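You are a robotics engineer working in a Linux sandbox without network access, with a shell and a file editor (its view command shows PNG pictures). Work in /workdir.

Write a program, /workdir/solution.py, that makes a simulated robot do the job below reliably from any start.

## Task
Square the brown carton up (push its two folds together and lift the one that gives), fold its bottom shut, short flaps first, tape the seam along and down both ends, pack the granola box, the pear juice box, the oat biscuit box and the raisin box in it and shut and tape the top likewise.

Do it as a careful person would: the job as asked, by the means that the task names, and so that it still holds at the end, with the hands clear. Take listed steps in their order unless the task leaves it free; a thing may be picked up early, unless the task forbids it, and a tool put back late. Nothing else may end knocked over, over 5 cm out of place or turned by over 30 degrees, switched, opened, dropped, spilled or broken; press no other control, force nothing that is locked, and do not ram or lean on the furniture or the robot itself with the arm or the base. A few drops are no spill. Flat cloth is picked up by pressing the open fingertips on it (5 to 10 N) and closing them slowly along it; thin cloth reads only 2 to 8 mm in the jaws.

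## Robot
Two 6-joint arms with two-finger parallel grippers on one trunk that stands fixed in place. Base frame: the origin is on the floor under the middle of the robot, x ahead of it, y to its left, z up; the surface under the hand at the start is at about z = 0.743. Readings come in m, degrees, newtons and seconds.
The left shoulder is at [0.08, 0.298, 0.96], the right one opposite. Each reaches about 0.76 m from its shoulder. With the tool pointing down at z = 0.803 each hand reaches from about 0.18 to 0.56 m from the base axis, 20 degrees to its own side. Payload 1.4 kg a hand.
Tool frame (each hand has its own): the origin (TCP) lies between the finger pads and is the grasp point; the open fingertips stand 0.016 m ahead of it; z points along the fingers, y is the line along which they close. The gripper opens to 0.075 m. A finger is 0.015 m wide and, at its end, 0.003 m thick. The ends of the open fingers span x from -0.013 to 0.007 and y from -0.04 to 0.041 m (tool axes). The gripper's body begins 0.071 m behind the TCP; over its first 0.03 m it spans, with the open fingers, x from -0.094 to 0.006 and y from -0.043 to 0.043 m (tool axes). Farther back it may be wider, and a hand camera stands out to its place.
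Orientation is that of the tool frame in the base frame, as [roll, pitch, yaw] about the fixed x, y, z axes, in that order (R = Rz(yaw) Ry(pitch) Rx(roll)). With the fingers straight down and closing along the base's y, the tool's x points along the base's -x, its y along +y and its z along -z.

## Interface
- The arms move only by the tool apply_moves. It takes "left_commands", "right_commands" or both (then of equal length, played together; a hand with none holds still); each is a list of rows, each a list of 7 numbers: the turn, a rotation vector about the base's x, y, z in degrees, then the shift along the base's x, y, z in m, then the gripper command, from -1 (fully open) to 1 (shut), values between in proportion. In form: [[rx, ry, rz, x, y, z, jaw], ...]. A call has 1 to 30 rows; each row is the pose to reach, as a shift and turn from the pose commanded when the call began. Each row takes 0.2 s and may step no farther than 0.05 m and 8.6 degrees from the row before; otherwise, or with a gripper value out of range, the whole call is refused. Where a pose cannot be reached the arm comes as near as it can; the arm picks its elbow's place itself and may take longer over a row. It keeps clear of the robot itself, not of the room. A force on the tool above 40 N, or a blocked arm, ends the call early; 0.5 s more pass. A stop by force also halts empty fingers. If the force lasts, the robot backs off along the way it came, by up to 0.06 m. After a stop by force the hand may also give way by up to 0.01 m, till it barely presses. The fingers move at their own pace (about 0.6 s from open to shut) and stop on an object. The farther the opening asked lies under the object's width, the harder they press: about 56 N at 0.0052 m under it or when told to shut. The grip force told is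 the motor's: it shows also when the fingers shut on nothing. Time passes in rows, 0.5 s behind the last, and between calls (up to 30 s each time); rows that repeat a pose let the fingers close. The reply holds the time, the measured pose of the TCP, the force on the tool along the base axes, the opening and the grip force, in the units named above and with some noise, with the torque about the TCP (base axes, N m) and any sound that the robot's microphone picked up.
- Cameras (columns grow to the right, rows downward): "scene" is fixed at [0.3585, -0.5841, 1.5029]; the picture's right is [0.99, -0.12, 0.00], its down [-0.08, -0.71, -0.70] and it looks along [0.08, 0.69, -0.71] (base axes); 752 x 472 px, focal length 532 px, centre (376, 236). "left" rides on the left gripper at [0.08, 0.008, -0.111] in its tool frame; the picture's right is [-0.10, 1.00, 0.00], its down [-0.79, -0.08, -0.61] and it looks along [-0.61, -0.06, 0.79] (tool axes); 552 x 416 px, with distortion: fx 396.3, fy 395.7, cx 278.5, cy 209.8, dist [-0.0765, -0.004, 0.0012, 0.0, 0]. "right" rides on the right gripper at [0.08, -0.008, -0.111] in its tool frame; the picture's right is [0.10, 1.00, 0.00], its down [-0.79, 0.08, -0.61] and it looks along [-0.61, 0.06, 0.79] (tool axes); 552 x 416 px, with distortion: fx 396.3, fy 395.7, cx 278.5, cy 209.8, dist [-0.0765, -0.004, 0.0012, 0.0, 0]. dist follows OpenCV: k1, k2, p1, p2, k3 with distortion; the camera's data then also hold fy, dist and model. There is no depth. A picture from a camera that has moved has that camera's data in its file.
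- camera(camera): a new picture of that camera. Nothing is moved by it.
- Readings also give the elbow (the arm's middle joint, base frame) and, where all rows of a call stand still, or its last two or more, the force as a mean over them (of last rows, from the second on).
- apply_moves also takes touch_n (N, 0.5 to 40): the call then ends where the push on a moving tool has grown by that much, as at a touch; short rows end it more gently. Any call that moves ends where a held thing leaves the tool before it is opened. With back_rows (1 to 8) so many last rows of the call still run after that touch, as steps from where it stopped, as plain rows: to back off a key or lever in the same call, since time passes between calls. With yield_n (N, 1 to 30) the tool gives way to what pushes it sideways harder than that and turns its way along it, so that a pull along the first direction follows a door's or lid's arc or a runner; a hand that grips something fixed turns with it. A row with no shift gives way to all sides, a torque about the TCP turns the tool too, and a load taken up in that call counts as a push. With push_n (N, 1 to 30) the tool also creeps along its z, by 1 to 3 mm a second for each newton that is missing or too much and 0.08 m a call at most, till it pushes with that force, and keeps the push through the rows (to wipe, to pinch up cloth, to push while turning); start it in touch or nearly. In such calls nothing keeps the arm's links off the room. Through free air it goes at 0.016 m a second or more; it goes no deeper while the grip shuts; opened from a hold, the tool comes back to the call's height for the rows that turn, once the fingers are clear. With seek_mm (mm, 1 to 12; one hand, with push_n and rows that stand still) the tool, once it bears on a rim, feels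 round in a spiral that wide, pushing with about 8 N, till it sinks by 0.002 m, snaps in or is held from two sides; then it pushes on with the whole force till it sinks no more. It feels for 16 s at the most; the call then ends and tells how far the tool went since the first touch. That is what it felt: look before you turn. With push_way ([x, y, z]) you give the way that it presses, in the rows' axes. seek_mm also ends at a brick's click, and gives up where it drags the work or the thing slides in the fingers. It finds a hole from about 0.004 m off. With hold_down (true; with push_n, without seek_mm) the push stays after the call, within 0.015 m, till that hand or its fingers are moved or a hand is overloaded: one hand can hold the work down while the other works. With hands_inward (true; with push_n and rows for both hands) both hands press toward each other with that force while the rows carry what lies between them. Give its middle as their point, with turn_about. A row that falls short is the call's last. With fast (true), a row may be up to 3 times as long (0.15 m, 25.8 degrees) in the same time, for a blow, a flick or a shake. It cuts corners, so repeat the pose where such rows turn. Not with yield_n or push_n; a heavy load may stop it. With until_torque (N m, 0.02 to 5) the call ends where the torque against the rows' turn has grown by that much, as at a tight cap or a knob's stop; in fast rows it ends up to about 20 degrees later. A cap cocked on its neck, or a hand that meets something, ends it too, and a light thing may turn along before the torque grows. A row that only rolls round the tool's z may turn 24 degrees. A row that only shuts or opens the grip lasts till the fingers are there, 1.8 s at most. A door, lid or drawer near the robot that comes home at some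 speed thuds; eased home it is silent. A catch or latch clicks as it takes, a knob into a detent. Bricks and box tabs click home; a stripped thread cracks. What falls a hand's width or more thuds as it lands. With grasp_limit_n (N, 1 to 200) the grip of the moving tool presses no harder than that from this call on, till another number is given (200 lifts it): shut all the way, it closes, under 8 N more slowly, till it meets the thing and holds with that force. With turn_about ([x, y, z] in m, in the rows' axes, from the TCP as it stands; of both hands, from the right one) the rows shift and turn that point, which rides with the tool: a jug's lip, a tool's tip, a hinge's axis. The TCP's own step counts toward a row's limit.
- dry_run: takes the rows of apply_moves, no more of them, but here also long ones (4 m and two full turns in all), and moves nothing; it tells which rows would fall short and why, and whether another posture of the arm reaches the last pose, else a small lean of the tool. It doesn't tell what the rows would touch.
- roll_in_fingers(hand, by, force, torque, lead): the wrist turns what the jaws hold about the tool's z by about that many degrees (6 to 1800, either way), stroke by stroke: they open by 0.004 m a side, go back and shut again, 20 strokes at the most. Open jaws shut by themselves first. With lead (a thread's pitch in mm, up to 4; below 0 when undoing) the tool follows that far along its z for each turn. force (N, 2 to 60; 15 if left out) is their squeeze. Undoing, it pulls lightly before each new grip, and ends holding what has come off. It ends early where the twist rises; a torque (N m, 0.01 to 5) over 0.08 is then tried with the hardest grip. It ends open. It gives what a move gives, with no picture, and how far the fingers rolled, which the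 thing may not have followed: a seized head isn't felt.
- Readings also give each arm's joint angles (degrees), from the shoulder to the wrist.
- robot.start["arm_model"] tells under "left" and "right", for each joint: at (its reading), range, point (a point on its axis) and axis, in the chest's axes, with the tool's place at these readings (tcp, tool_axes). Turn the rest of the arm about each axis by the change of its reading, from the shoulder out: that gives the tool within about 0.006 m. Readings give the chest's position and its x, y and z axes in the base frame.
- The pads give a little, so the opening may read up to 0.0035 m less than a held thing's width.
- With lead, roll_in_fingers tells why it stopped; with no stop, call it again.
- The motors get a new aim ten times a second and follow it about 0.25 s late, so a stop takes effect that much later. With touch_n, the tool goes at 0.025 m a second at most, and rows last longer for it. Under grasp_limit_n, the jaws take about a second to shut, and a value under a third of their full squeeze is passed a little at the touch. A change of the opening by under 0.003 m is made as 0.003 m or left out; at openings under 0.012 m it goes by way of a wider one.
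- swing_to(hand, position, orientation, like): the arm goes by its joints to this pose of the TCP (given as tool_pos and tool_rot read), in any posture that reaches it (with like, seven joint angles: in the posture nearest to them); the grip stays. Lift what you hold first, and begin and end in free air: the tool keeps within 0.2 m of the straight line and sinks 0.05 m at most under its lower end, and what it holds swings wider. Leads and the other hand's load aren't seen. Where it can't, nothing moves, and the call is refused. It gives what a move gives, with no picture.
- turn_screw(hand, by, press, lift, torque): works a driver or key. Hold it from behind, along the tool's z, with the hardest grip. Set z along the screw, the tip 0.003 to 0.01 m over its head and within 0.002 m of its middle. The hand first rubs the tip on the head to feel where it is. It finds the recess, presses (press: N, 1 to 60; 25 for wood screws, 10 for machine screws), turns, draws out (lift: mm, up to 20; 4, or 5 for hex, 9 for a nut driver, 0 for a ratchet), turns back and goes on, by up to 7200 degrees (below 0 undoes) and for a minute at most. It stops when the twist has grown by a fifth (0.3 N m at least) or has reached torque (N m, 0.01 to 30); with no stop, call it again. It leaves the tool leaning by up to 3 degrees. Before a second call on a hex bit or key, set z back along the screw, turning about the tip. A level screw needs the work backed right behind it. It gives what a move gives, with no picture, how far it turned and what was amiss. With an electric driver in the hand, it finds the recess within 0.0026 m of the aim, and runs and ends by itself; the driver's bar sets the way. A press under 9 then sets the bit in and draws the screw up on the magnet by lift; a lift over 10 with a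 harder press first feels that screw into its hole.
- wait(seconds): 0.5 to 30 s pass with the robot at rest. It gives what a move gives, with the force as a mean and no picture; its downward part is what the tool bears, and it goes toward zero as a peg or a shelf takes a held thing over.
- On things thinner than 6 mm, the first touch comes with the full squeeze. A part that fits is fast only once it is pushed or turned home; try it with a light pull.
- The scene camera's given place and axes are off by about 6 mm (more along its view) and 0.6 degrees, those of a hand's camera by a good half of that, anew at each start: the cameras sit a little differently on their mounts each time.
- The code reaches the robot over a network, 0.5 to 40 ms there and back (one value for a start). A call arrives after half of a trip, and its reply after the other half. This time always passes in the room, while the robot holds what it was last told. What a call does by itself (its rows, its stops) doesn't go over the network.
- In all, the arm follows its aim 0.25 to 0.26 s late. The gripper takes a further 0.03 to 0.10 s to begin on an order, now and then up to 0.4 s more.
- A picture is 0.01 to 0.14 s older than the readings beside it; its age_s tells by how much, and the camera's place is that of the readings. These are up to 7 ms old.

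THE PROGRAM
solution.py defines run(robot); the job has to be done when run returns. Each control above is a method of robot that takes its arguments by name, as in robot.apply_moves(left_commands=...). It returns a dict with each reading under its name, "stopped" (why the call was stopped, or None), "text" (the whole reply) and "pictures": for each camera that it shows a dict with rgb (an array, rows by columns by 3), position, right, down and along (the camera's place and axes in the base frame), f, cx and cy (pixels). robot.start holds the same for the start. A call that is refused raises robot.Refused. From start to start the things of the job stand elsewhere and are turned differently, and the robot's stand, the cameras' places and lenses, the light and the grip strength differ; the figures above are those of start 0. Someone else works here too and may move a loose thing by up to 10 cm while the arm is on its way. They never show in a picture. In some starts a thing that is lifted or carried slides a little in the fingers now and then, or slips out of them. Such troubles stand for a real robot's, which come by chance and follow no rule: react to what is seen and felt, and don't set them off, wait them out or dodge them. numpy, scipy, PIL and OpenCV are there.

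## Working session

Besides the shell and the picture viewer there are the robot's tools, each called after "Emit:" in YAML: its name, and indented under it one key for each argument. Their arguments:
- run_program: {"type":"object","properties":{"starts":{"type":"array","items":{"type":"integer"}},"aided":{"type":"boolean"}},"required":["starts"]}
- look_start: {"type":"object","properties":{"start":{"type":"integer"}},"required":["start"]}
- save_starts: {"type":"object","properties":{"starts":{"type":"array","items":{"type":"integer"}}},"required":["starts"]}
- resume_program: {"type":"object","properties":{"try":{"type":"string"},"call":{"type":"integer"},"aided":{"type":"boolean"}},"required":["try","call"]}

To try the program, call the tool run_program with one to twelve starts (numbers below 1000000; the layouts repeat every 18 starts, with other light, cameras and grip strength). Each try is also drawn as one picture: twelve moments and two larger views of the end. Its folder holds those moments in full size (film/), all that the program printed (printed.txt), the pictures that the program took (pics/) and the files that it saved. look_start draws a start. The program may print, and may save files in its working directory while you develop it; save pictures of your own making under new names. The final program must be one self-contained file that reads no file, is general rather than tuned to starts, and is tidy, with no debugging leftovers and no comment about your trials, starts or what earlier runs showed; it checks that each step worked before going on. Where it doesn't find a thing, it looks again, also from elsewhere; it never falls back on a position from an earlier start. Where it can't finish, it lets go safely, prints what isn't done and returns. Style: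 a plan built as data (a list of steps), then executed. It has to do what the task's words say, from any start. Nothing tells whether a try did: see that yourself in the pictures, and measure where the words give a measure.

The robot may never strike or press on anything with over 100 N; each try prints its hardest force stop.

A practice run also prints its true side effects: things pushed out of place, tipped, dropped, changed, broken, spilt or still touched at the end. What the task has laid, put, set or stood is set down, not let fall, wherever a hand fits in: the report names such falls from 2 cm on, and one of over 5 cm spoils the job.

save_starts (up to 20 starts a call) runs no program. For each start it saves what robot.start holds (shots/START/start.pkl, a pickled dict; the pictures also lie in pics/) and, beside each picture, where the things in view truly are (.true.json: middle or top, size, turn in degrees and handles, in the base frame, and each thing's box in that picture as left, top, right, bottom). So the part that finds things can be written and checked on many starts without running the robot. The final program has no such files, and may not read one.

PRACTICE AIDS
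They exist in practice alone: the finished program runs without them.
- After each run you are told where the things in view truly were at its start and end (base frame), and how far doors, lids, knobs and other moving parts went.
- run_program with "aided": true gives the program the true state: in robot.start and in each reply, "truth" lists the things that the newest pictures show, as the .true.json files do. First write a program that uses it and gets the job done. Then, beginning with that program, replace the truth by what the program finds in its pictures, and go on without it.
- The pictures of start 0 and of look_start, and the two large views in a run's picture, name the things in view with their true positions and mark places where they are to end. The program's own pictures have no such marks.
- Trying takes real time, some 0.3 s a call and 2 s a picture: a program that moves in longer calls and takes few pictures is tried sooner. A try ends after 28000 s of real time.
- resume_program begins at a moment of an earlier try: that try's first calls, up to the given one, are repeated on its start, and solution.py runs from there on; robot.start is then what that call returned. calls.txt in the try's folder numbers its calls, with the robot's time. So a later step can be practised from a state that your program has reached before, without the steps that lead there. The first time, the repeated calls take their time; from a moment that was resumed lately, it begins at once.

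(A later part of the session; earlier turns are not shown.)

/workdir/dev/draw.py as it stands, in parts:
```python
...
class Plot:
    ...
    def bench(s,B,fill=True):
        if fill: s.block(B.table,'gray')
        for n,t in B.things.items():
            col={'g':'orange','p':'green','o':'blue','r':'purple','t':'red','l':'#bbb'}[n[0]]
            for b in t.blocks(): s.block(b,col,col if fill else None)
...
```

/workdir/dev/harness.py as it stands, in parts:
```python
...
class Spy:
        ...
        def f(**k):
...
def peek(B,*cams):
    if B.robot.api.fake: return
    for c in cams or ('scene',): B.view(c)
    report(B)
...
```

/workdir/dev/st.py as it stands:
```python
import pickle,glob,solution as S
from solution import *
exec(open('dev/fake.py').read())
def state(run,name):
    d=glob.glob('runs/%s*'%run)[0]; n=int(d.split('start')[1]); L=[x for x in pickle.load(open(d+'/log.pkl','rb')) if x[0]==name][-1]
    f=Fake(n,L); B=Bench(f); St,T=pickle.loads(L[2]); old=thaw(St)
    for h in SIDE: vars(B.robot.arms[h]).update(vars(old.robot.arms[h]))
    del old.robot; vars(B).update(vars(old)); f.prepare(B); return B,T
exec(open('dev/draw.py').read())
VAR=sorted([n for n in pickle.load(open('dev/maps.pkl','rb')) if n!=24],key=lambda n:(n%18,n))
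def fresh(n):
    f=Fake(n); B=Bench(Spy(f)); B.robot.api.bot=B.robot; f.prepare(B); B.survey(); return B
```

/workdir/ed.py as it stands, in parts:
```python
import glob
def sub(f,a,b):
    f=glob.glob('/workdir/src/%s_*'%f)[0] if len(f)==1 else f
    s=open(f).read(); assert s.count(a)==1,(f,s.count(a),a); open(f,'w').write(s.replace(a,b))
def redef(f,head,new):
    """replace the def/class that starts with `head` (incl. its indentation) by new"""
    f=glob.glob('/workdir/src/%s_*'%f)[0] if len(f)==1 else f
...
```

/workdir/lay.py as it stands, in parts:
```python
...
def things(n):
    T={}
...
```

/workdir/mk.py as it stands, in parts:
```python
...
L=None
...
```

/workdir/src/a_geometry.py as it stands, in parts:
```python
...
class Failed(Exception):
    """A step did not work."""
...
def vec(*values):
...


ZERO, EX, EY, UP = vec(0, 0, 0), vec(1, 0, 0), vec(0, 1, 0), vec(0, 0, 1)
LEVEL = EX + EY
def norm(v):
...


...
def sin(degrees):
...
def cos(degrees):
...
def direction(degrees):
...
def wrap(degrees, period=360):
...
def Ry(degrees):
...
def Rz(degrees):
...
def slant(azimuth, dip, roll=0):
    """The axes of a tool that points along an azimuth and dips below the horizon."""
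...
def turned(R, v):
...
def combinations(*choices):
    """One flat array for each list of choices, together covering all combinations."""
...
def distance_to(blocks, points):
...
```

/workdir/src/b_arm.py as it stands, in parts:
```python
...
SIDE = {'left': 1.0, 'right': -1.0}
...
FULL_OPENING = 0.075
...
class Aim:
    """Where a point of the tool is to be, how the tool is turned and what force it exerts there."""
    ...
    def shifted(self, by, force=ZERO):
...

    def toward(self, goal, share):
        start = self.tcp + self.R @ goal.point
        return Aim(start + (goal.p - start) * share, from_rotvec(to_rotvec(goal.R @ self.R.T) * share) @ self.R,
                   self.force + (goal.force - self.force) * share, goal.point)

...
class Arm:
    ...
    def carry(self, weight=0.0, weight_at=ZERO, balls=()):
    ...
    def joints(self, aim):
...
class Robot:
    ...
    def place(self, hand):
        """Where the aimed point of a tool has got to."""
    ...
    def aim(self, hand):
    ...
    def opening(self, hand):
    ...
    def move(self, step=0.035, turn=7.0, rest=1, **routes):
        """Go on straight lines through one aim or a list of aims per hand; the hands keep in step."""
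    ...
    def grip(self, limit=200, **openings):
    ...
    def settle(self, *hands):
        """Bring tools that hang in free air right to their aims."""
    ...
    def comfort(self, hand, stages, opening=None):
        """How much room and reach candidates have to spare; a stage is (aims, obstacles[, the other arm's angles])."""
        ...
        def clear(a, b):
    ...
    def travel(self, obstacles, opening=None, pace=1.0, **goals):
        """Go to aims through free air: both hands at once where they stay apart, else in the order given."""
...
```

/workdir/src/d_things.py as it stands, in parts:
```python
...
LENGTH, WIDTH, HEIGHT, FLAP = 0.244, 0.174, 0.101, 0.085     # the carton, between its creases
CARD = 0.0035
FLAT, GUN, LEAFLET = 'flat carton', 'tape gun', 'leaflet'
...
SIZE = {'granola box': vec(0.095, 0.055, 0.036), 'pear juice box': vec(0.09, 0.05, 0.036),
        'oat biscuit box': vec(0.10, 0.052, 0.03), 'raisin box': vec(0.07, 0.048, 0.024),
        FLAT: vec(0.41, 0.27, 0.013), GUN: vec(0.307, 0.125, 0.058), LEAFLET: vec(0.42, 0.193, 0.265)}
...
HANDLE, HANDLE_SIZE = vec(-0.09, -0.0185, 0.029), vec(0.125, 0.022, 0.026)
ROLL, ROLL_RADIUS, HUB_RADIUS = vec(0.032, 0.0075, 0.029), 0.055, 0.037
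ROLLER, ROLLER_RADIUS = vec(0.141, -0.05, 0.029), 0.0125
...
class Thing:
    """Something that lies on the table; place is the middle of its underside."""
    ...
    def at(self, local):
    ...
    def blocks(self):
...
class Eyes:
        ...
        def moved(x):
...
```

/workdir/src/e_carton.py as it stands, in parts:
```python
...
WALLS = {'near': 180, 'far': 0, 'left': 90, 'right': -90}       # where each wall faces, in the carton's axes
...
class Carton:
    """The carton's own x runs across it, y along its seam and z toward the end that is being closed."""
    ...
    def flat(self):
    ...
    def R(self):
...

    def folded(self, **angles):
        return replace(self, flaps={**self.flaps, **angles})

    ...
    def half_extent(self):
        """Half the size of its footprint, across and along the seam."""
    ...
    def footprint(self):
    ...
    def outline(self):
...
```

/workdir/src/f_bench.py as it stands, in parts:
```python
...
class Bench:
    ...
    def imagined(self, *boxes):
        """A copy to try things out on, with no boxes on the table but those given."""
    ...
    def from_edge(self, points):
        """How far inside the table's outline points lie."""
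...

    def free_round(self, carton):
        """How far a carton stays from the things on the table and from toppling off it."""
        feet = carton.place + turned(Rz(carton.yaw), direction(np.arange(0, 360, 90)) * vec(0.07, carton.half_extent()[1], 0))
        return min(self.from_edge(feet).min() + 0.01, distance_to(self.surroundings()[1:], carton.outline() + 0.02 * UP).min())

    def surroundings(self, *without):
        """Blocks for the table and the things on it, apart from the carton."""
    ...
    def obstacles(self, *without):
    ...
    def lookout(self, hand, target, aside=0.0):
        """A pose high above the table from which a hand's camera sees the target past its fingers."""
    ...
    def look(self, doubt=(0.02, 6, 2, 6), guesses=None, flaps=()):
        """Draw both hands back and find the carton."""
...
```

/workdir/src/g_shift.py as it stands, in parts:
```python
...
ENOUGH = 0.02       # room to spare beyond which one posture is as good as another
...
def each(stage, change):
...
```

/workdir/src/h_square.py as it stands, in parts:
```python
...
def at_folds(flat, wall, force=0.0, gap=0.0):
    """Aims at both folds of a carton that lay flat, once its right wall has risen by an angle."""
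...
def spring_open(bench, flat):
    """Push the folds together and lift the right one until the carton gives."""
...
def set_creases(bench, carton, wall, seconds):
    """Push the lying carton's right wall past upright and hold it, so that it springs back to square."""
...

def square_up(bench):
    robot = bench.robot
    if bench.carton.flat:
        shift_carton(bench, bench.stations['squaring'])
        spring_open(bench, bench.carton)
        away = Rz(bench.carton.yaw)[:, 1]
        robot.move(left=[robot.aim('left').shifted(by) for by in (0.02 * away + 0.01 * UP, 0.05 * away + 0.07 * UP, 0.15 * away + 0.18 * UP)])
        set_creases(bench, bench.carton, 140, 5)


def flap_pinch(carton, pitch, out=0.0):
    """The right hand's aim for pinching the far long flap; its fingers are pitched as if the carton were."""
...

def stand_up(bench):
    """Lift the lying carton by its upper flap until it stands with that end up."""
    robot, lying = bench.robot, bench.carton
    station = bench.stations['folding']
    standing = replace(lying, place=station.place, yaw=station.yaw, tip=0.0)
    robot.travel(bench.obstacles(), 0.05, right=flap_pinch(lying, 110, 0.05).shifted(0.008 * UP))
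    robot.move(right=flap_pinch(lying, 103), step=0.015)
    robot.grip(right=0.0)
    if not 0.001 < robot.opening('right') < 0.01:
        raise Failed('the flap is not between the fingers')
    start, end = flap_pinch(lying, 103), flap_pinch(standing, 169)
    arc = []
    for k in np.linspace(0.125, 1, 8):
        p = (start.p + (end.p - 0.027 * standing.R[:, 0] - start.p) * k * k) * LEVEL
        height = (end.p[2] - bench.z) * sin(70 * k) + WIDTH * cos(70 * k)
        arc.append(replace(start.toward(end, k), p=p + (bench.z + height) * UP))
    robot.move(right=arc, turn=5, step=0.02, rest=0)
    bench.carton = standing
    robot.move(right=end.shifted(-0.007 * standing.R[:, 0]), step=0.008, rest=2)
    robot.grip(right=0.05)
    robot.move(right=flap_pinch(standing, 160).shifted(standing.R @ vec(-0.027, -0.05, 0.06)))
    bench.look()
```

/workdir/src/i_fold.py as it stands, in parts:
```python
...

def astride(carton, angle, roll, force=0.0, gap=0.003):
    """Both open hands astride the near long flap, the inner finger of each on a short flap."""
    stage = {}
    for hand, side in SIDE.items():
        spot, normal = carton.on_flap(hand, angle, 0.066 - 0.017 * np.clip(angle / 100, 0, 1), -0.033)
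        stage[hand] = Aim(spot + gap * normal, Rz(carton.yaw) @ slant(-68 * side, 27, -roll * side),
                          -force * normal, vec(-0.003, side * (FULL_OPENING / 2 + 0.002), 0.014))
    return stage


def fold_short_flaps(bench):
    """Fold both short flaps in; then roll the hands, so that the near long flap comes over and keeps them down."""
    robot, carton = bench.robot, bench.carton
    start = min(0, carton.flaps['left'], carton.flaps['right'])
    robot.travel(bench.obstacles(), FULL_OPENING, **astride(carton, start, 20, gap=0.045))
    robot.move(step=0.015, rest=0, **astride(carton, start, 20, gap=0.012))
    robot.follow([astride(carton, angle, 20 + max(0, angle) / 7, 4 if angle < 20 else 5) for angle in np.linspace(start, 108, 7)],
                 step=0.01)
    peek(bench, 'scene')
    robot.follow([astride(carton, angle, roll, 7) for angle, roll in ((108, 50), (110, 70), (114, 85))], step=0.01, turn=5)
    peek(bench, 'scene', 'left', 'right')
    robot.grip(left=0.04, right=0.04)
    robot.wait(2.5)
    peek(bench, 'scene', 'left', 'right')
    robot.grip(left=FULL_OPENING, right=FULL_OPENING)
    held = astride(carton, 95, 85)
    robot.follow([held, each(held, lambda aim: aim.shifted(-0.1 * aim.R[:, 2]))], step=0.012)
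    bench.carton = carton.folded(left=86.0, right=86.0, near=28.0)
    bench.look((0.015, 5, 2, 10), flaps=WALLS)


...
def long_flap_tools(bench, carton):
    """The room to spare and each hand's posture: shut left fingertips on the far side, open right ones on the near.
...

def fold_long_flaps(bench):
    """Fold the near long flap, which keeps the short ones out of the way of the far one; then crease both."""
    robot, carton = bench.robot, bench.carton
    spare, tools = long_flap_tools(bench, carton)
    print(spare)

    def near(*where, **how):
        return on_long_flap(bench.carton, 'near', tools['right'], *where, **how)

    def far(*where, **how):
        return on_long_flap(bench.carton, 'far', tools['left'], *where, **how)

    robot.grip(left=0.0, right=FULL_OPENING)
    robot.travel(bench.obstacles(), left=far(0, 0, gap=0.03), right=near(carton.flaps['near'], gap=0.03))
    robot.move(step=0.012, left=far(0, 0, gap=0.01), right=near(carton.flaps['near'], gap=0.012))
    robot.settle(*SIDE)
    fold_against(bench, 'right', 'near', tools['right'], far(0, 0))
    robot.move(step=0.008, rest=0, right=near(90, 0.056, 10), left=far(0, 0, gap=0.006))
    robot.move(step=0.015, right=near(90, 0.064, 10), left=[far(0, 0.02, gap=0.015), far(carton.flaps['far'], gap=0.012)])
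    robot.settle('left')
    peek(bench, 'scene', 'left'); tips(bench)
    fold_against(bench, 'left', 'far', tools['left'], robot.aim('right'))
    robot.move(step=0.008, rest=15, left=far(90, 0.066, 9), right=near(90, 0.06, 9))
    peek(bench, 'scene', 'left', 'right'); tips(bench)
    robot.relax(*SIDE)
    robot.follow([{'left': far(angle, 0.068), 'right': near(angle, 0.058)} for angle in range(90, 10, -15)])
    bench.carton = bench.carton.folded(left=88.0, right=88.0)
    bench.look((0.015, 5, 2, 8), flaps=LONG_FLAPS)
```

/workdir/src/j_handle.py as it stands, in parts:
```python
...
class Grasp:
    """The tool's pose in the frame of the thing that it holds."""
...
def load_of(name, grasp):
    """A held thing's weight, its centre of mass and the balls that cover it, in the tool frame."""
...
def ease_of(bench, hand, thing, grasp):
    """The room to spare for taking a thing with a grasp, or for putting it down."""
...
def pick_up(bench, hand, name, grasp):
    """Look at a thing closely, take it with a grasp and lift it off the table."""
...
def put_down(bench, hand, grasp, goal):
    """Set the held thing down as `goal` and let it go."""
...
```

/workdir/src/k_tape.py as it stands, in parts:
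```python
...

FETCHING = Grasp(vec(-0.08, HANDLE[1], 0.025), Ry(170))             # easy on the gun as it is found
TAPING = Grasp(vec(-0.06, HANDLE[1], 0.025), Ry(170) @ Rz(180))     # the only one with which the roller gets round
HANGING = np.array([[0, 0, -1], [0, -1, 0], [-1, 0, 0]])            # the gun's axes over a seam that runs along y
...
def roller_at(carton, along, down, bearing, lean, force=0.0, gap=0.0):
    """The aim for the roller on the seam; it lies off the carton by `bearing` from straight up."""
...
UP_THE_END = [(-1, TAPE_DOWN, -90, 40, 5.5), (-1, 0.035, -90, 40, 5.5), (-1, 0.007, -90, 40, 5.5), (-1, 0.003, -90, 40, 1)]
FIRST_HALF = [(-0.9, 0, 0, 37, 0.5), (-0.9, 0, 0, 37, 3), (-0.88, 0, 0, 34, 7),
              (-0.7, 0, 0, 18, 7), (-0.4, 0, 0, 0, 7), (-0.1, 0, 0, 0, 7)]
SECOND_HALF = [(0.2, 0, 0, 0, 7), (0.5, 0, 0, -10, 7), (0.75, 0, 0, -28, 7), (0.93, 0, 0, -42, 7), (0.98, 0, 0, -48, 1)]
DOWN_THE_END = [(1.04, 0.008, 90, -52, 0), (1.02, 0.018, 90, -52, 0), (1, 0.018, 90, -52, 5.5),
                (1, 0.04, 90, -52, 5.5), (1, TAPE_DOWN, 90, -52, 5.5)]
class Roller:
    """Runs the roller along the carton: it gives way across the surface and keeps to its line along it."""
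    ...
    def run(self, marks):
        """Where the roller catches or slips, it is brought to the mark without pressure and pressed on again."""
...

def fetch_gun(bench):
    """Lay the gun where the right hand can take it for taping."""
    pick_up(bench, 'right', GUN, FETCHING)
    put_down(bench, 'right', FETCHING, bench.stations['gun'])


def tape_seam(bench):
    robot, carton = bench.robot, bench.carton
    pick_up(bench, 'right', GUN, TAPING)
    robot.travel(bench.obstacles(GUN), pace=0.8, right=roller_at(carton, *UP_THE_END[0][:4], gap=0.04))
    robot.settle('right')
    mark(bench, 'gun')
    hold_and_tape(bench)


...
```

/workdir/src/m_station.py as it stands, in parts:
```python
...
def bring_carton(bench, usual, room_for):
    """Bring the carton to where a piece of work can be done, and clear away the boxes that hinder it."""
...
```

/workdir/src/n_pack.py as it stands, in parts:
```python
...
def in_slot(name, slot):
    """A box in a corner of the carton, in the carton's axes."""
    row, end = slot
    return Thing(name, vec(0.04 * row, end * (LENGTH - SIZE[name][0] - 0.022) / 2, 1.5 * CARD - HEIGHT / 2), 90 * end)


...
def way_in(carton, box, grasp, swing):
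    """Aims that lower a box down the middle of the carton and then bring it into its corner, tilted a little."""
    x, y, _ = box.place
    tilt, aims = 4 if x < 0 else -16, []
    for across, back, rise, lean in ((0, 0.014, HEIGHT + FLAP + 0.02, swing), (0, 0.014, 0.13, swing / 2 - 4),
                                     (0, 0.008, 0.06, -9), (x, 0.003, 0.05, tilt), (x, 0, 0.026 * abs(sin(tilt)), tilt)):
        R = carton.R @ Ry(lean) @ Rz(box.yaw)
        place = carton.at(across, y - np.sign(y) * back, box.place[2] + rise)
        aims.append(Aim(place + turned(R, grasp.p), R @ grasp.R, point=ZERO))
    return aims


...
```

```bash
cd /workdir
python3 - <<'E'
from ed import *
sub('n',"vec(0.04 * row, end * (LENGTH - SIZE[name][0] - 0.022) / 2, 1.5 * CARD - HEIGHT / 2)","vec(0.005 + 0.037 * row, end * (SIZE[name][0] / 2 + 0.011), 1.5 * CARD - HEIGHT / 2)")
sub('n',"4 if x < 0 else -16","1 if x < 0 else -18")
sub('n',"(0, 0.014, HEIGHT + FLAP + 0.02, swing), (0, 0.014, 0.13","(0, 0.012, HEIGHT + FLAP + 0.02, swing), (0, 0.01, 0.13")
sub('n',"(0, 0.008, 0.06, -9)","(0, 0.006, 0.06, -9)")
redef('h','def square_up','''
def room_to_square(bench, flat):
    leftward = Rz(flat.yaw)[:, 1]
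    stages = [at_folds(flat, 0, gap=0.028), *(at_folds(flat, wall) for wall in (0, 50, 100, 140))]
    spare = min(bench.robot.comfort(hand, [(stage[hand].shifted(0.01 * UP), bench.surroundings()) for stage in stages], 0.0)[0]
                for hand in SIDE)
    return min(spare, bench.free_round(flat.moved(0.09 * leftward), on_table=False),
               room_to_stand(bench, replace(flat.moved(0.125 * leftward), skew=0.0)))


def square_up(bench):
    robot = bench.robot
    if bench.carton.flat:
        bring_carton(bench, (0.45, -0.2, 0), room_to_square)
        spring_open(bench, bench.carton)
        away = Rz(bench.carton.yaw)[:, 1]
        robot.move(left=[robot.aim('left').shifted(by) for by in (0.02 * away + 0.01 * UP, 0.05 * away + 0.07 * UP, 0.15 * away + 0.18 * UP)])
        set_creases(bench, bench.carton, 140, 5)
''')
redef('h','def stand_up','''
def raising(bench, lying):
    """The carton once it stands, and the right hand's aims: before the pinch, along the arc, down, and after it."""
    standing = replace(lying.moved(-0.03 * direction(lying.yaw)), tip=0.0)
    start, end = flap_pinch(lying, 103), flap_pinch(standing, 169)
    aims = [flap_pinch(lying, 110, 0.05).shifted(0.008 * UP)]
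    for k in np.linspace(0, 1, 9):
        p = (start.p + (end.p - 0.027 * standing.R[:, 0] - start.p) * k * k) * LEVEL
        height = (end.p[2] - bench.z) * sin(70 * k) + (start.p[2] - bench.z) * cos(70 * k)
        aims.append(replace(start.toward(end, k), p=p + (bench.z + height) * UP))
    return standing, aims + [end.shifted(-0.007 * standing.R[:, 0]),
                             flap_pinch(standing, 160).shifted(standing.R @ vec(-0.027, -0.05, 0.06))]


def room_to_stand(bench, lying):
    standing, aims = raising(bench, lying)
    return min(bench.free_round(standing),
               bench.robot.comfort('right', [(aim, bench.surroundings()) for aim in aims[::2]], 0.05)[0])


def stand_up(bench):
    """Lift the lying carton by its upper flap until it stands with that end up."""
    robot = bench.robot
    bring_carton(bench, (0.45, -0.07, 0), room_to_stand)
    standing, (before, pinch, *arc, down, after) = raising(bench, bench.carton)
    robot.travel(bench.obstacles(), 0.05, right=before)
    robot.move(right=pinch, step=0.015)
    robot.grip(right=0.0)
    if not 0.001 < robot.opening('right') < 0.01:
        raise Failed('the flap is not between the fingers')
    robot.move(right=arc, turn=5, step=0.02, rest=0)
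    bench.carton = standing
    robot.move(right=down, step=0.008, rest=2)
    robot.grip(right=0.05)
    robot.move(right=after)
    bench.look()
''')
sub('e','''    def folded(self''','''    def moved(self, by):
        return replace(self, place=self.place + by)

    def folded(self''')
redef('f','    def free_round','''
    def free_round(self, carton, on_table=True):
        """How far a carton stays from the things on the table and from toppling off it."""
        feet = carton.place + turned(Rz(carton.yaw), direction(np.arange(0, 360, 90)) * vec(0.07, carton.half_extent()[1], 0))
        return min(self.from_edge(feet).min() + 0.01 if on_table else 1.0,
                   distance_to(self.surroundings()[1:], carton.outline() + 0.02 * UP).min())
''')
sub('i','''def fold_short_flaps(bench):''','''def room_for_short_flaps(bench, carton):
    stages = [astride(carton, 0, 20, gap=0.045), *(astride(carton, *angles) for angles in ((0, 20), (54, 28), (108, 35), (114, 85))),
              each(astride(carton, 95, 85), lambda aim: aim.shifted(-0.1 * aim.R[:, 2]))]
    return min(bench.robot.comfort(hand, [(stage[hand], bench.surroundings()) for stage in stages], FULL_OPENING)[0] for hand in SIDE)


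def fold_short_flaps(bench):''')
E
cat > /tmp/e.py <<'E'
exec(open('dev/st.py').read())
B,T=state('069_start14','end'); B.things.clear()
for a in B.robot.arms.values(): a.twist=np.eye(3)
def show(name,f,c,xs,ys,yaws):
    print(name,ys,yaws)
    for x in xs: print('  ',x,*[[round(f(B,replace(c,place=vec(x,y,B.z),yaw=yaw))*1000) for y in ys] for yaw in yaws])
c=B.carton; X=(.39,.42,.45,.48,.51)
show('square',room_to_square,Carton(ZERO),X,(-.32,-.26,-.2,-.14,-.08,-.02),(-15,0,15,30))
show('stand',room_to_stand,Carton(ZERO,skew=0),X,(-.2,-.14,-.08,-.02,.04,.1),(-15,0,15,30))
for based in (False,True):
  show('short',room_for_short_flaps,replace(c,based=based),X,(-.2,-.14,-.08,-.02,.04,.1),(-15,0,15,30))
  show('long',lambda B,c:long_flap_tools(B,c)[0],replace(c,based=based),X,(-.26,-.2,-.14,-.08,-.02,.04),(30,45,60))
show('pack',room_to_pack,c,X,(-.14,-.08,-.02,.04,.1,.16),(-50,-35,-20))
E
NOFAKE=1 python3 mk.py h4 14; python3 /tmp/e.py
```

```text
square (-0.32, -0.26, -0.2, -0.14, -0.08, -0.02) (-15, 0, 15, 30)
   0.39 [21, 30, 23, 8, -12, -54] [-12, 5, 16, 16, 8, -38] [-38, -17, -2, 3, 3, -18] [-60, -60, -60, -60, -1, -8]
   0.42 [24, 30, 28, 4, -34, -77] [-13, 4, 26, 24, -16, -60] [-82, -21, -4, 12, 7, -39] [-102, -80, -40, -30, -30, -30]
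   0.45 [29, 30, 7, -23, -59, -101] [-10, 6, 29, -12, -40, -83] [-57, -21, -3, 22, -17, -61] [-113, -83, -59, -42, -32, -36]
   0.48 [13, -5, -22, -51, -85, -125] [-16, 9, 1, -29, -65, -107] [-87, -51, -22, -12, -41, -84] [-146, -117, -94, -77, -68, -66]
   0.51 [-20, -30, -51, -79, -112, -151] [-45, -12, -27, -56, -91, -132] [-118, -84, -55, -33, -67, -108] [-178, -150, -128, -113, -104, -101]
stand (-0.2, -0.14, -0.08, -0.02, 0.04, 0.1) (-15, 0, 15, 30)
   0.39 [11, 24, 24, 24, 16, -30] [-13, 0, 16, 16, 11, -34] [-82, -21, -4, 13, 5, -40] [-52, -54, -23, -11, -12, -47]
   0.42 [20, 33, 33, 32, -12, -52] [-15, -1, 26, 26, -12, -56] [-52, -21, -3, 20, -18, -62] [-122, -17, -21, -6, -25, -69]
   0.45 [23, 50, 38, 6, -31, -74] [-12, 1, 32, -1, -37, -79] [-22, -18, -21, -12, -43, -85] [-74, -15, -14, -13, -50, -92]
   0.48 [28, 33, 10, -20, -57, -98] [-6, 4, 4, -26, -62, -103] [-19, -11, -12, -33, -68, -109] [-45, -6, -14, -40, -76, -116]
   0.51 [17, 3, -19, -48, -83, -123] [-32, -12, -25, -54, -88, -128] [-9, -12, -33, -61, -95, -134] [-32, -22, -40, -68, -102, -142]
short (-0.2, -0.14, -0.08, -0.02, 0.04, 0.1) (-15, 0, 15, 30)
   0.39 [14, 20, 19, 19, 29, -6] [-19, 14, 51, 57, 55, 44] [-52, -27, 7, 23, 19, 19] [-111, -70, -45, -15, -3, -35]
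   0.42 [32, 43, 43, 49, 35, -5] [-12, 24, 51, 60, 56, 50] [-55, -27, 8, 49, 49, 43] [-116, -98, -55, -24, 6, -5]
   0.45 [49, 55, 59, 52, 34, -6] [-6, 32, 52, 60, 57, 51] [-62, -29, 7, 48, 54, 59] [-112, -103, -80, -41, -3, 25]
   0.48 [51, 57, 59, 52, 30, -10] [-2, 38, 53, 61, 57, 51] [-85, -35, 3, 44, 54, 61] [-108, -99, -85, -66, -34, -10]
   0.51 [52, 59, 58, 52, 24, -17] [0, 41, 53, 61, 58, 52] [-88, -54, -3, 38, 54, 60] [-124, -98, -81, -63, -44, -35]
long (-0.26, -0.2, -0.14, -0.08, -0.02, 0.04) (30, 45, 60)
   0.39 [-1, 7, 13, 13, 11, 5] [17, 17, 21, 21, 13, 13] [21, 21, 21, 21, 21, 21]
   0.42 [-1, 0, 7, 7, 2, 2] [12, 17, 17, 17, 13, 13] [21, 21, 21, 21, 21, 21]
   0.45 [-6, -1, 0, 0, 0, 0] [7, 13, 13, 13, 13, 13] [17, 21, 21, 21, 21, 21]
   0.48 [-5, -2, -1, -1, -1, -1] [-1, 7, 11, 13, 13, 13] [17, 17, 21, 21, 21, 21]
   0.51 [-12, -10, -4, -1, -1, -1] [-2, -1, 7, 7, 7, 0] [7, 17, 17, 17, 17, 14]
short (-0.2, -0.14, -0.08, -0.02, 0.04, 0.1) (-15, 0, 15, 30)
   0.39 [-1, 0, 0, 0, 0, 0] [18, 41, 41, 41, 41, 41] [-19, 0, 0, 0, 0, 0] [-60, -35, -10, -2, -3, -35]
   0.42 [21, 20, 20, 20, 20, 20] [24, 50, 51, 57, 56, 50] [-21, 7, 20, 20, 20, 20] [-90, -47, -19, -2, -2, -5]
   0.45 [48, 44, 43, 41, 42, 29] [29, 50, 52, 60, 57, 51] [-26, 5, 41, 41, 42, 42] [-95, -77, -35, -1, 1, 3]
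   0.48 [51, 57, 57, 52, 50, 25] [33, 50, 53, 61, 57, 51] [-35, 1, 38, 50, 54, 57] [-92, -82, -59, -28, 14, 26]
   0.51 [52, 59, 58, 52, 50, 20] [35, 50, 53, 61, 58, 52] [-62, -8, 33, 50, 54, 60] [-103, -79, -65, -46, -16, -12]
long (-0.26, -0.2, -0.14, -0.08, -0.02, 0.04) (30, 45, 60)
   0.39 [7, 13, 13, 13, 13, 13] [17, 21, 21, 21, 21, 19] [21, 21, 21, 21, 21, 21]
   0.42 [-1, 7, 13, 13, 13, 8] [16, 17, 21, 21, 21, 13] [21, 21, 21, 21, 21, 21]
   0.45 [-1, 0, 4, 3, 2, 2] [13, 13, 17, 17, 13, 13] [21, 21, 21, 21, 21, 21]
   0.48 [-2, -1, -1, 0, 0, 2] [7, 13, 13, 13, 13, 13] [17, 21, 21, 21, 21, 21]
   0.51 [-12, -6, -1, -1, -1, -1] [-1, 7, 10, 13, 13, 13] [13, 17, 21, 21, 21, 21]
pack (-0.14, -0.08, -0.02, 0.04, 0.1, 0.16) (-50, -35, -20)
   0.39 [9, 18, 17, 18, 19, 1] [-1, 17, 16, 18, 17, 17] [-1, 0, 8, 19, 16, 18]
   0.42 [-3, 17, 16, 19, 19, -3] [-2, 17, 17, 18, 17, 19] [-2, -2, 16, 18, 16, 19]
   0.45 [-46, 17, 18, 18, 14, -3] [-25, 16, 17, 18, 16, 18] [-15, 0, 19, 17, 17, 19]
   0.48 [-92, -2, 17, 19, 6, -3] [-61, -8, 18, 17, 17, 19] [-25, -1, 19, 17, 17, 18]
   0.51 [-139, -30, -1, 19, -1, -3] [-119, -37, 9, 17, 19, 19] [-61, -25, -1, 16, 17, 18]
```

```bash
cd /workdir && sed -n 1,140p src/d_things.py
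```

```text
# ---------------------------------------------------------------- the things and how they look

LENGTH, WIDTH, HEIGHT, FLAP = 0.244, 0.174, 0.101, 0.085     # the carton, between its creases
CARD = 0.0035
FLAT, GUN, LEAFLET = 'flat carton', 'tape gun', 'leaflet'
BOXES = ['granola box', 'pear juice box', 'oat biscuit box', 'raisin box']
SIZE = {'granola box': vec(0.095, 0.055, 0.036), 'pear juice box': vec(0.09, 0.05, 0.036),
        'oat biscuit box': vec(0.10, 0.052, 0.03), 'raisin box': vec(0.07, 0.048, 0.024),
        FLAT: vec(0.41, 0.27, 0.013), GUN: vec(0.307, 0.125, 0.058), LEAFLET: vec(0.42, 0.193, 0.265)}
# Parts of the gun as it lies on its side: x runs from the handle to the head, y toward the roll.
HANDLE, HANDLE_SIZE = vec(-0.09, -0.0185, 0.029), vec(0.125, 0.022, 0.026)
ROLL, ROLL_RADIUS, HUB_RADIUS = vec(0.032, 0.0075, 0.029), 0.055, 0.037
ROLLER, ROLLER_RADIUS = vec(0.141, -0.05, 0.029), 0.0125
# Lowest and highest tones, measured from the tone of the table.
COLOUR = {'table': [(-0.45, -0.06, -0.075), (0.3, 0.075, 0.1)],
          'card': [(-1.9, 0.08, 0.05), (0.0, 0.36, 0.5)],
          FLAT: [(-0.85, 0.11, 0.12), (-0.1, 0.27, 0.38)],
          GUN: [(-2, 0.5, -0.18), (0.3, 2, 0.2)],
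          'granola box': [(-2, 0.2, 0.66), (0.3, 0.6, 2)],
          'pear juice box': [(-2, -1, 0.1), (0.3, -0.16, 2)],
          'oat biscuit box': [(-2, -1, -1), (0.3, -0.15, -0.32)],
          'raisin box': [(-2, 0.22, -1.2), (0.3, 1.2, -0.24)]}


def looks_like(name, tones):
    low, high = COLOUR[name]
    return np.all((tones > low) & (tones < high), axis=-1)


def cuboid(block):
    """The top and the four sides of a block."""
    x, y, z = (block.R * block.size).T
    low = block.centre - (x + y + z) / 2
    return np.array([panel(low + z, x, y), panel(low, x, z), panel(low, y, z), panel(low + y, x, z), panel(low + x, y, z)])


def rim(centre, radius):
    """A level circle, made of narrow panels."""
    corners = [centre + 1.01 * radius * Rz(a)[:, 0] for a in np.linspace(0, 360, 17)]
    return np.array([panel(a, b - a, 0.0005 * np.cross(UP, unit(b - a))) for a, b in zip(corners, corners[1:])])


@dataclass
class Thing:
    """Something that lies on the table; place is the middle of its underside."""
    name: str
    place: np.ndarray
    yaw: float

    def at(self, local):
        return self.place + local @ Rz(self.yaw).T

    def blocks(self):
        size, R = SIZE[self.name], Rz(self.yaw)
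        if self.name == GUN:
            return [Block(self.at(HANDLE), R, HANDLE_SIZE), Block(self.at(ROLL), R, vec(0.1, 0.1, 0.058)),
                    Block(self.at(ROLLER + vec(-0.025, 0.015, 0)), R, vec(0.075, 0.055, 0.058))]
        if self.name == LEAFLET:
            return [Block(self.at(vec(0, -0.02, 0.13)), R @ Rx(-30), vec(0.42, 0.01, 0.305)),
                    Block(self.at(vec(0, 0.04, 0.07)), R, vec(0.36, 0.11, 0.14))]
        return [Block(self.at(UP * size / 2), R, size)]

    def panels(self):
        if self.name == FLAT:
            return self.at(np.array([panel(vec(-0.205, -0.132, 0.007), vec(0.166, 0, 0.005), 0.264 * EY),
                                     panel(vec(-0.033, -0.1355, 0.013), 0.236 * EX, 0.271 * EY)]))
        if self.name == LEAFLET:
            return self.at(panel(vec(-0.21, -0.0965, 0.003), 0.42 * EX, vec(0, 0.153, 0.26)))[None]
        if self.name == GUN:
            rims = [rim(self.at(ROLL + 0.025 * UP), radius) for radius in (ROLL_RADIUS, HUB_RADIUS)]
            return np.concatenate([cuboid(self.blocks()[0]), *rims])
        return cuboid(self.blocks()[0])

    def covers(self, points, margin=0.0):
        """Which points of the plan lie on the thing's coloured parts."""
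        local = ((points - self.place) @ Rz(self.yaw))[..., :2]
        if self.name == GUN:
            return (np.all(np.abs(local - HANDLE[:2]) < HANDLE_SIZE[:2] / 2 + 0.005 + margin, axis=-1)
                    | (np.linalg.norm(local - ROLL[:2], axis=-1) < HUB_RADIUS + margin))
        return np.all(np.abs(local) < SIZE[self.name][:2] / 2 + margin, axis=-1)


CELL = 0.005
PLAN = np.stack(np.meshgrid(np.arange(-0.1, 1.15, CELL), np.arange(-1.0, 0.9, CELL), 0.0, indexing='ij'), axis=-1)[:, :, 0]


def top_view(views, name, z):
    """For each cell of the plan at height z, the share of the views that see a colour there, and their number."""
    cells = PLAN + z * UP
    votes, count = np.zeros((2, *PLAN.shape[:2]), np.float32)
    for view in views:
        shown = view.shows(cells)
        votes += shown * looks_like(name, sample(view.tones, view.project(cells)))
        count += shown
    return votes / np.maximum(count, 1), count


def best_overlay(name, inside, around, z, yaws):
    """The thing laid where its outline best separates the map `inside` from the map `around`."""
    half = int(np.linalg.norm(SIZE[name][:2]) / 2 / CELL) + 6
    local = PLAN[:2 * half + 1, :2 * half + 1] - PLAN[half, half]
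    results = []
    for yaw in yaws:
        thing = Thing(name, ZERO, yaw)
        body = thing.covers(local)
        border = thing.covers(local, 0.025) & ~body
        score = (cv2.filter2D(inside, -1, np.float32(body / body.sum() - 0.5 * border / border.sum()))
                 + cv2.filter2D(around, -1, np.float32(0.5 * border / border.sum() - 0.5 * body / body.sum())))
        results.append((score.max(), Thing(name, PLAN.reshape(-1, 3)[score.argmax()] + z * UP, yaw)))
    return max(results, key=lambda result: result[0])


def table_top(evidence, z):
    """The rectangle of the plan that holds the most evidence of being table."""
    points, weights = PLAN[::2, ::2].reshape(-1, 3), evidence[::2, ::2].ravel()
    marks, results = np.arange(-1.5, 1.5, 0.01), []
    for yaw in range(-44, 46):
        local = points @ Rz(yaw)
        middle = np.average(local, axis=0, weights=weights > 0.5)
        spans = [(middle[0] - 0.15, middle[0] + 0.05), None]
        for axis in (1, 0, 1):
            band = (local[:, 1 - axis] > spans[1 - axis][0]) & (local[:, 1 - axis] < spans[1 - axis][1])
            total = np.r_[0, np.cumsum(np.histogram(local[band, axis], marks, weights=weights[band] - 0.02)[0])]
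            end = np.argmax(total - np.minimum.accumulate(total))
            begin = end - np.argmin(total[end::-1])
            spans[axis] = marks[begin], marks[end]
        results.append((total[end] - total[begin], yaw, np.array(spans + [(z - 0.2, z)])))
    _, yaw, spans = max(results, key=lambda result: result[0])
    return Block(Rz(yaw) @ spans.mean(axis=1), Rz(yaw), spans[:, 1] - spans[:, 0])


def patches(view, name, z):
    """Patches of a box's colour that lie on the table: (area, pixel, whether all of it is in view), largest first."""
    mask = cv2.morphologyEx(np.uint8(looks_like(name, view.tones)) * view.free, cv2.MORPH_OPEN, np.ones((2, 2)))
    count, labels = cv2.connectedComponents(cv2.dilate(mask, np.ones((11, 11))))
    found, table = [], looks_like('table', view.tones)
    for label in np.argsort(-np.bincount(labels[mask > 0], minlength=count))[:min(count - 1, 6)]:
        hull = cv2.convexHull(np.argwhere((labels == label) & (mask > 0))[:, ::-1])[:, 0]
        ground = view.at_height(hull, z)
```

```bash
cd /workdir && sed -n 141,280p src/d_things.py
```

```text
        area = cv2.contourArea(np.float32(ground[:, :2]))
        ring = ground.mean(axis=0) + np.array([Rz(a)[:, 0] for a in range(0, 360, 10)]) * 0.085
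        on_table = sample(np.uint8(table), view.project(ring)[None])[0][view.shows(ring)]
        if 0.0006 < area < 0.016 and on_table.sum() > 0.25 * len(on_table) and ground[:, 0].mean() < 0.95:
            whole = view.shows(view.at_height(hull + 3 * np.sign(hull - hull.mean(axis=0)), z)).all()
            found.append((area, (hull.min(axis=0) + hull.max(axis=0)) / 2, whole))
    return sorted(found, key=lambda patch: -patch[0])


class Eyes:
    """The three cameras, with what has been learnt of their colour cast and their pose errors."""

    def __init__(self):
        self.white = {camera: np.zeros(3, np.float32) for camera in ('scene', *SIDE)}
        self.error = {camera: np.zeros(6) for camera in self.white}

    def adjust(self, view):
        view.tones -= self.white[view.camera]
        view.correct(self.error[view.camera])
        return view

    @staticmethod
    def doubt(views, shared=0.0):
        """Each view's pose is a little off on its own; `shared` adds the error that a camera has in all its views."""
        own = [np.repeat((1.6, 0.003) if view.camera in SIDE else (0.15, 0.002), 3) for view in views]
        columns = [np.diag(np.concatenate(own))]
        for camera in sorted({view.camera for view in views}) if shared else ():
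            size = shared * np.repeat((3.0, 0.002) if camera in SIDE else (0.45, 0.0045), 3)
            columns.append(np.vstack([np.diag(size) * (view.camera == camera) for view in views]))
        return np.hstack(columns)

    def learn_white(self, views, z):
        cells = PLAN[80:170:2, 100:260:2].reshape(-1, 3) + z * UP
        for camera in self.white:
            tones = np.vstack([sample(view.tones, view.project(cells)[None])[0][view.shows(cells)]
                               for view in views if view.camera == camera])
            if len(tones) > 100:
                low, high = np.percentile(tones[:, 0], (78, 96))
                self.white[camera] = np.median(tones[(tones[:, 0] >= low) & (tones[:, 0] <= high)], axis=0)
        for view in views:
            view.tones -= self.white[view.camera]

    def align_on_boxes(self, views, z):
        """Rough places of the boxes, and rough errors of the views, from the middles of their colours."""
        sightings = [(i, name, *found[0][1:]) for i, view in enumerate(views) for name in BOXES
                     if (found := patches(view, name, z + 0.02))]
        names = [name for name in BOXES if any(s[1] == name for s in sightings)]
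        first = [np.median([views[i].at_height(pixel, z + 0.02)[:2] for i, n, pixel, _ in sightings if n == name], axis=0)
                 for name in names]
        doubt = self.doubt(views, 1.0)

        def split(x):
            return (dict(zip(names, np.c_[x[doubt.shape[1]:].reshape(-1, 2), [z] * len(names)])),
                    (doubt @ x[:doubt.shape[1]]).reshape(-1, 6))

        def misses(x):
            places, errors = split(x)
            off = np.array([(views[i].project(places[name] + 0.02 * UP, errors[i]) - pixel) / (4 if whole else 20)
                            for i, name, pixel, whole in sightings]).ravel()
            return np.r_[off / (1 + off ** 2 / 4) ** 0.35, x[:doubt.shape[1]]]

        start = np.r_[np.zeros(doubt.shape[1]), np.ravel(first)]
        return split(optimize.least_squares(misses, start, x_scale='jac', max_nfev=15).x)

    def fit_things(self, views, things, spread=(0.01, 4.0), rise=0.001, shared=0.0):
        """Things moved to where their edges are seen; they rise or sink together."""
        def moved(x):
            return [Thing(t.name, t.place + vec(dx, dy, x[0]), t.yaw + turn)
                    for t, (dx, dy, turn) in zip(things, x[1:].reshape(-1, 3))]

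        fit = fit_model(views, lambda x: np.concatenate([t.panels() for t in moved(x)]), np.zeros(1 + 3 * len(things)),
                        [rise] + [spread[0], spread[0], spread[1]] * len(things), self.doubt(views, shared),
                        lambda tones: ~looks_like('table', np.maximum(tones, (-0.4, -9, -9))))
        return moved(fit.values), fit

    def best_of(self, views, guesses, spread):
        results = [self.fit_things(views, [guess], spread) for guess in guesses]
        things, fit = max(results, key=lambda result: result[1].evidence * result[1].support)
        return things[0], fit

    def locate(self, views, name, z, *guesses):
        """A box or the gun, found by its colour and fitted by its edges; None where it is not seen."""
        if name == GUN:
            red = top_view(views, GUN, z + 0.047)[0]
            guesses += (best_overlay(GUN, red, 0 * red, z, range(0, 360, 6))[1],)
        else:
            seen = [view.at_height(pixel, z + 0.02) for view in views for _, pixel, _ in patches(view, name, z + 0.02)[:2]]
            places = [p for i, p in enumerate(seen) if all(norm(p - earlier) > 0.012 for earlier in seen[:i])]
            guesses += tuple(Thing(name, p - 0.02 * UP, yaw) for p in places for yaw in range(0, 180, 30))
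        if guesses:
            thing, fit = self.best_of(views, guesses, (0.008, 8))
            print('   locate', name, len(guesses), round(fit.support, 2), round(fit.evidence))
            if fit.support > 0.45 and fit.evidence > 5:
                return thing
        return None

    def survey(self, views, z):
        """Everything on the table, and the table's outline; learns the cameras' errors on the way."""
        self.learn_white(views, z)
        places, rough = self.align_on_boxes(views, z)
        for view, error in zip(views, rough):
            view.correct(error)
        things = []
        for name, place in places.items():
            near = sorted((v for v in views if v.shows(place)), key=lambda v: np.linalg.norm(v.place - place))[:4]
            if near:
                things.append(self.best_of(near, [Thing(name, place, yaw) for yaw in range(0, 180, 30)], (0.008, 10))[0])
        bare = top_view(views, 'table', z)[0]
        score, flat = best_overlay(FLAT, top_view(views, FLAT, z + 0.01)[0], bare, z, range(-160, 20, 4))
        if score > 0.5:
            things.append(self.best_of(views, [flat, replace(flat, yaw=flat.yaw + 180)], (0.01, 3))[0])
        if not things:
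            return {}, None
        things, fit = self.fit_things(views, things, (0.005, 2), 0.006, 0.3)
        z = things[0].place[2]
        for view, error in zip(views, fit.errors):
            view.correct(error)
        for camera in self.error:
            self.error[camera] = np.mean([e for v, e in zip(views, rough + fit.errors) if v.camera == camera], axis=0)
        bare, seen = top_view(views, 'table', z)
        score, gun = best_overlay(GUN, top_view(views, GUN, z + 0.047)[0], 0 * bare, z, range(0, 360, 6))
        if score > 0.3:
            things.append(self.best_of(views, [gun], (0.008, 5))[0])
        known = np.any([thing.covers(PLAN, 0.0 if thing.name == FLAT else 0.03) for thing in things], axis=0)
        table = table_top(np.where(known, 0.3, (2 * bare - 1) * np.minimum(seen, 2) / 2), z)
        strange = np.float32((1 - bare) * (seen > 0) * ~known * (table.distance(PLAN + table.centre * UP) < -0.015))
        score, leaflet = best_overlay(LEAFLET, strange, bare, z, heading(table.R[:, 0]) - vec(82, 90, 98))
        if score > 0.2:
            guesses = [replace(leaflet, place=leaflet.at(vec(x, y, 0))) for x in (-0.06, 0, 0.06) for y in (-0.04, 0)]
            things.append(self.best_of(views, guesses, (0.02, 5))[0])
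        return {thing.name: thing for thing in things}, table
```

```bash
cd /workdir && python3 - <<'E'
from ed import *
s=open('src/k_tape.py').read()
s=s[:s.index('def fetch_gun')]+'''def seam_holds(bench, carton):
    """The room to spare for taping, and how the left hand holds the flaps down for each half of the seam."""
    robot, around = bench.imagined().robot, bench.surroundings(GUN)
    robot.arms['right'].carry(*load_of(GUN, TAPING))
    robot.arms['right'].opening = 0.0
    swivel, dip, roll = combinations((0, -15, 15, -30), (0, 10, -7), (0, 35))
    choices = [(Aim(carton.at(0, 0.085, HEIGHT / 2 + CARD), slant(carton.yaw - 90 + swivel, 55 + 1.5 * dip)), FULL_OPENING,
                UP_THE_END[::3] + FIRST_HALF[1::2]),
               (Aim(carton.at(0.07, 0.05, HEIGHT / 2 + CARD), slant(carton.yaw - 150 + swivel, 25 + dip, roll - 70)), 0.0,
                SECOND_HALF[::2] + DOWN_THE_END[::4])]
    shut, least, holds = around + carton.shut().blocks(), 1.0, []
    for aims, opening, marks in choices:
        robot.arms['left'].opening = opening
        way = [roller_at(carton, *mark) for mark in marks]
        spare = robot.comfort('left', [(aims, shut)] + [(aims, [], robot.arms['right'].joints(aim)[0]) for aim in way])
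        best = np.argmax(np.minimum(spare, ENOUGH) - (np.abs(swivel) + np.abs(dip) + roll) / 10000)
        least = min(least, spare[best], robot.comfort('right', [(aim, around) for aim in way])[0])
        holds.append(aims[best])
    return least, holds


def room_to_tape(bench, carton):
    return seam_holds(bench, carton)[0]


def move_gun(bench, goal):
    spare = np.minimum(*(ease_of(bench, 'right', gun, CARRYING) for gun in (bench.things[GUN], goal)))
    grasp = CARRYING[np.argmax(np.minimum(spare, ENOUGH) - np.abs(GUN_LEAN - 10) / 10000)]
    pick_up(bench, 'right', GUN, grasp)
    put_down(bench, 'right', grasp, goal)


def lay_gun_ready(bench):
    """Lay the gun where the right hand can take it for taping, out of the carton's way."""
    if ease_of(bench, 'right', bench.things[GUN], TAPING)[0] > 0.002:
        return
    x, y, yaw = combinations(np.arange(0.15, 0.6, 0.025), np.arange(-0.7, -0.25, 0.025), range(-10, 121, 10))
    guns, others = Thing(GUN, vec(x, y, bench.z), yaw), bench.surroundings(GUN)[1:] + [bench.carton.footprint()]
    parts = np.array([guns.place + turned(Rz(yaw), part) for part in (HANDLE - 0.02 * EX, ROLL, ROLLER)])
    spare = np.min([ease_of(bench, 'right', guns, grasp) for grasp in (TAPING, CARRYING[0])]
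                   + [*(distance_to(others, parts) - 0.06), *(bench.from_edge(parts) - 0.01)], axis=0)
    best = np.argmax(np.minimum(spare, 0.014) - 0.02 * np.hypot(x - 0.4, y + 0.52))
    if spare[best] < 0.003:
        raise Failed('there is no place for the tape gun')
    move_gun(bench, Thing(GUN, guns.place[best], yaw[best]))


def put_gun_back(bench):
    gun, home = bench.things[GUN], bench.gun_home
    if norm(gun.place - home.place) > 0.02 or abs(wrap(gun.yaw - home.yaw)) > 12:
        move_gun(bench, home)


def tape_seam(bench):
    """Run the gun up the right end, along the seam and down the left end, while the left hand holds the flaps down."""
    bring_carton(bench, TAPING_PLACE, room_to_tape)
    lay_gun_ready(bench)
    robot, carton = bench.robot, bench.carton
    both, edge = seam_holds(bench, carton)[1]
    pick_up(bench, 'right', GUN, TAPING)
    robot.travel(bench.obstacles(GUN), pace=0.8, right=roller_at(carton, *UP_THE_END[0][:4], gap=0.04))
    robot.settle('right')
    robot.travel(bench.obstacles(GUN), FULL_OPENING, left=both.shifted(0.08 * UP))
    robot.move(step=0.01, left=[both.shifted(0.025 * UP, -10 * UP), both.shifted(ZERO, -18 * UP)])
    bench.carton = carton.shut()
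    peek(bench, 'left', 'scene')
    roller = Roller(bench)
    roller.run(UP_THE_END + FIRST_HALF)
    robot.move(left=both.shifted(0.04 * UP))
    robot.travel(bench.obstacles(GUN), 0.0, left=edge.shifted(0.035 * UP))
    robot.move(step=0.01, left=[edge.shifted(0.004 * UP), edge.shifted(ZERO, -15 * UP)])
    roller.run(SECOND_HALF + DOWN_THE_END)
    robot.move(step=0.012, right=roller_at(carton, *DOWN_THE_END[-1][:4], gap=0.035))
    robot.move(left=edge.shifted(0.04 * UP))
    robot.travel(bench.obstacles(GUN), FULL_OPENING, left=bench.lookout('left', carton.centre, 45))
    put_down(bench, 'right', TAPING, bench.things[GUN])
    bench.look((0.01, 4, 0.1, 0.1))
'''
s=s.replace('''FETCHING = Grasp(vec(-0.08, HANDLE[1], 0.025), Ry(170))             # easy on the gun as it is found
''','''GUN_LEAN = vec(10, 0, -12, 22, 34)
CARRYING = Grasp(vec(-0.08 + 0 * GUN_LEAN, HANDLE[1], 0.025), Ry(180 - GUN_LEAN))
''')
open('src/k_tape.py','w').write(s)
sub('e','''    def toward(self''','''    def shut(self):
        return self.folded(**dict.fromkeys(WALLS, 90.0))

    def toward(self''')
sub('i','''    robot, carton = bench.robot, bench.carton
    start = min''','''    bring_carton(bench, (0.43, -0.06, 0), room_for_short_flaps)
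    robot, carton = bench.robot, bench.carton
    start = min''')
sub('i','''    robot, carton = bench.robot, bench.carton
    spare, tools = long_flap_tools(bench, carton)
    print(spare)
''','''    bring_carton(bench, TAPING_PLACE, room_to_close)
    robot, carton = bench.robot, bench.carton
    tools = long_flap_tools(bench, carton)[1]
''')
sub('i','''def fold_long_flaps(bench):''','''def room_to_close(bench, carton):
    spare = room_to_tape(bench, carton)
    return spare if spare < 0 else min(spare, long_flap_tools(bench, carton)[0])


def fold_long_flaps(bench):''')
sub('i','''def astride(''','''TAPING_PLACE = (0.45, -0.15, 48)


def astride(''')
E
python3 - <<'E'
s=open('/tmp/e.py').read(); s=s[:s.index("show('square'")]+'''
import time; t=time.time()
for based in (False,True):
  show('tape',room_to_tape,replace(c,based=based),X,(-.26,-.2,-.14,-.08,-.02,.04),(35,48,60,70))
print(time.time()-t)
'''; open('/tmp/e.py','w').write(s)
E
NOFAKE=1 python3 mk.py h4 14; python3 /tmp/e.py
```

```text
tape (-0.26, -0.2, -0.14, -0.08, -0.02, 0.04) (35, 48, 60, 70)
   0.39 [20, 20, 14, -2, -2, -5] [-46, 20, 21, 21, 3, -9] [-149, -67, -12, 21, 21, 18] [-210, -155, -84, -42, -27, -26]
   0.42 [20, 20, 6, -17, -19, -1] [-61, -12, 21, 21, 4, -3] [-168, -90, -38, -12, 1, 4] [-239, -181, -113, -75, -61, -60]
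   0.45 [7, 15, -11, -17, -32, -2] [-81, -29, 7, 21, -2, -4] [-188, -115, -69, -44, -33, -30] [-267, -208, -143, -109, -95, -95]
   0.48 [-17, 13, -6, -8, -12, -11] [-103, -57, -25, -12, 6, -4] [-208, -141, -100, -78, -67, -65] [-296, -235, -174, -142, -130, -129]
   0.51 [-46, -21, -12, -12, -23, -30] [-128, -86, -56, -36, -23, -31] [-230, -169, -132, -111, -101, -99] [-324, -262, -206, -176, -164, -164]
tape (-0.26, -0.2, -0.14, -0.08, -0.02, 0.04) (35, 48, 60, 70)
   0.39 [-19, -19, -19, -19, -19, -19] [-14, -19, -19, -19, -19, -19] [-121, -36, -19, -19, -19, -19] [-186, -127, -54, -19, -19, -19]
   0.42 [-3, -3, -3, -3, -6, -3] [-31, -18, -18, -18, -18, -18] [-141, -61, -19, -19, -19, -19] [-215, -154, -85, -49, -36, -37]
   0.45 [14, 20, 16, -6, -22, -4] [-52, -12, 7, 7, 7, -5] [-161, -87, -43, -19, -12, -12] [-244, -181, -117, -83, -72, -72]
   0.48 [-12, 13, -6, -25, -35, -6] [-77, -31, 0, 18, 20, -6] [-182, -115, -75, -54, -44, -42] [-273, -209, -149, -118, -107, -108]
   0.51 [-35, -12, -12, -13, -12, -12] [-103, -62, -32, -12, -2, -12] [-205, -144, -109, -89, -79, -78] [-302, -237, -182, -153, -143, -143]
3.587313652038574
```

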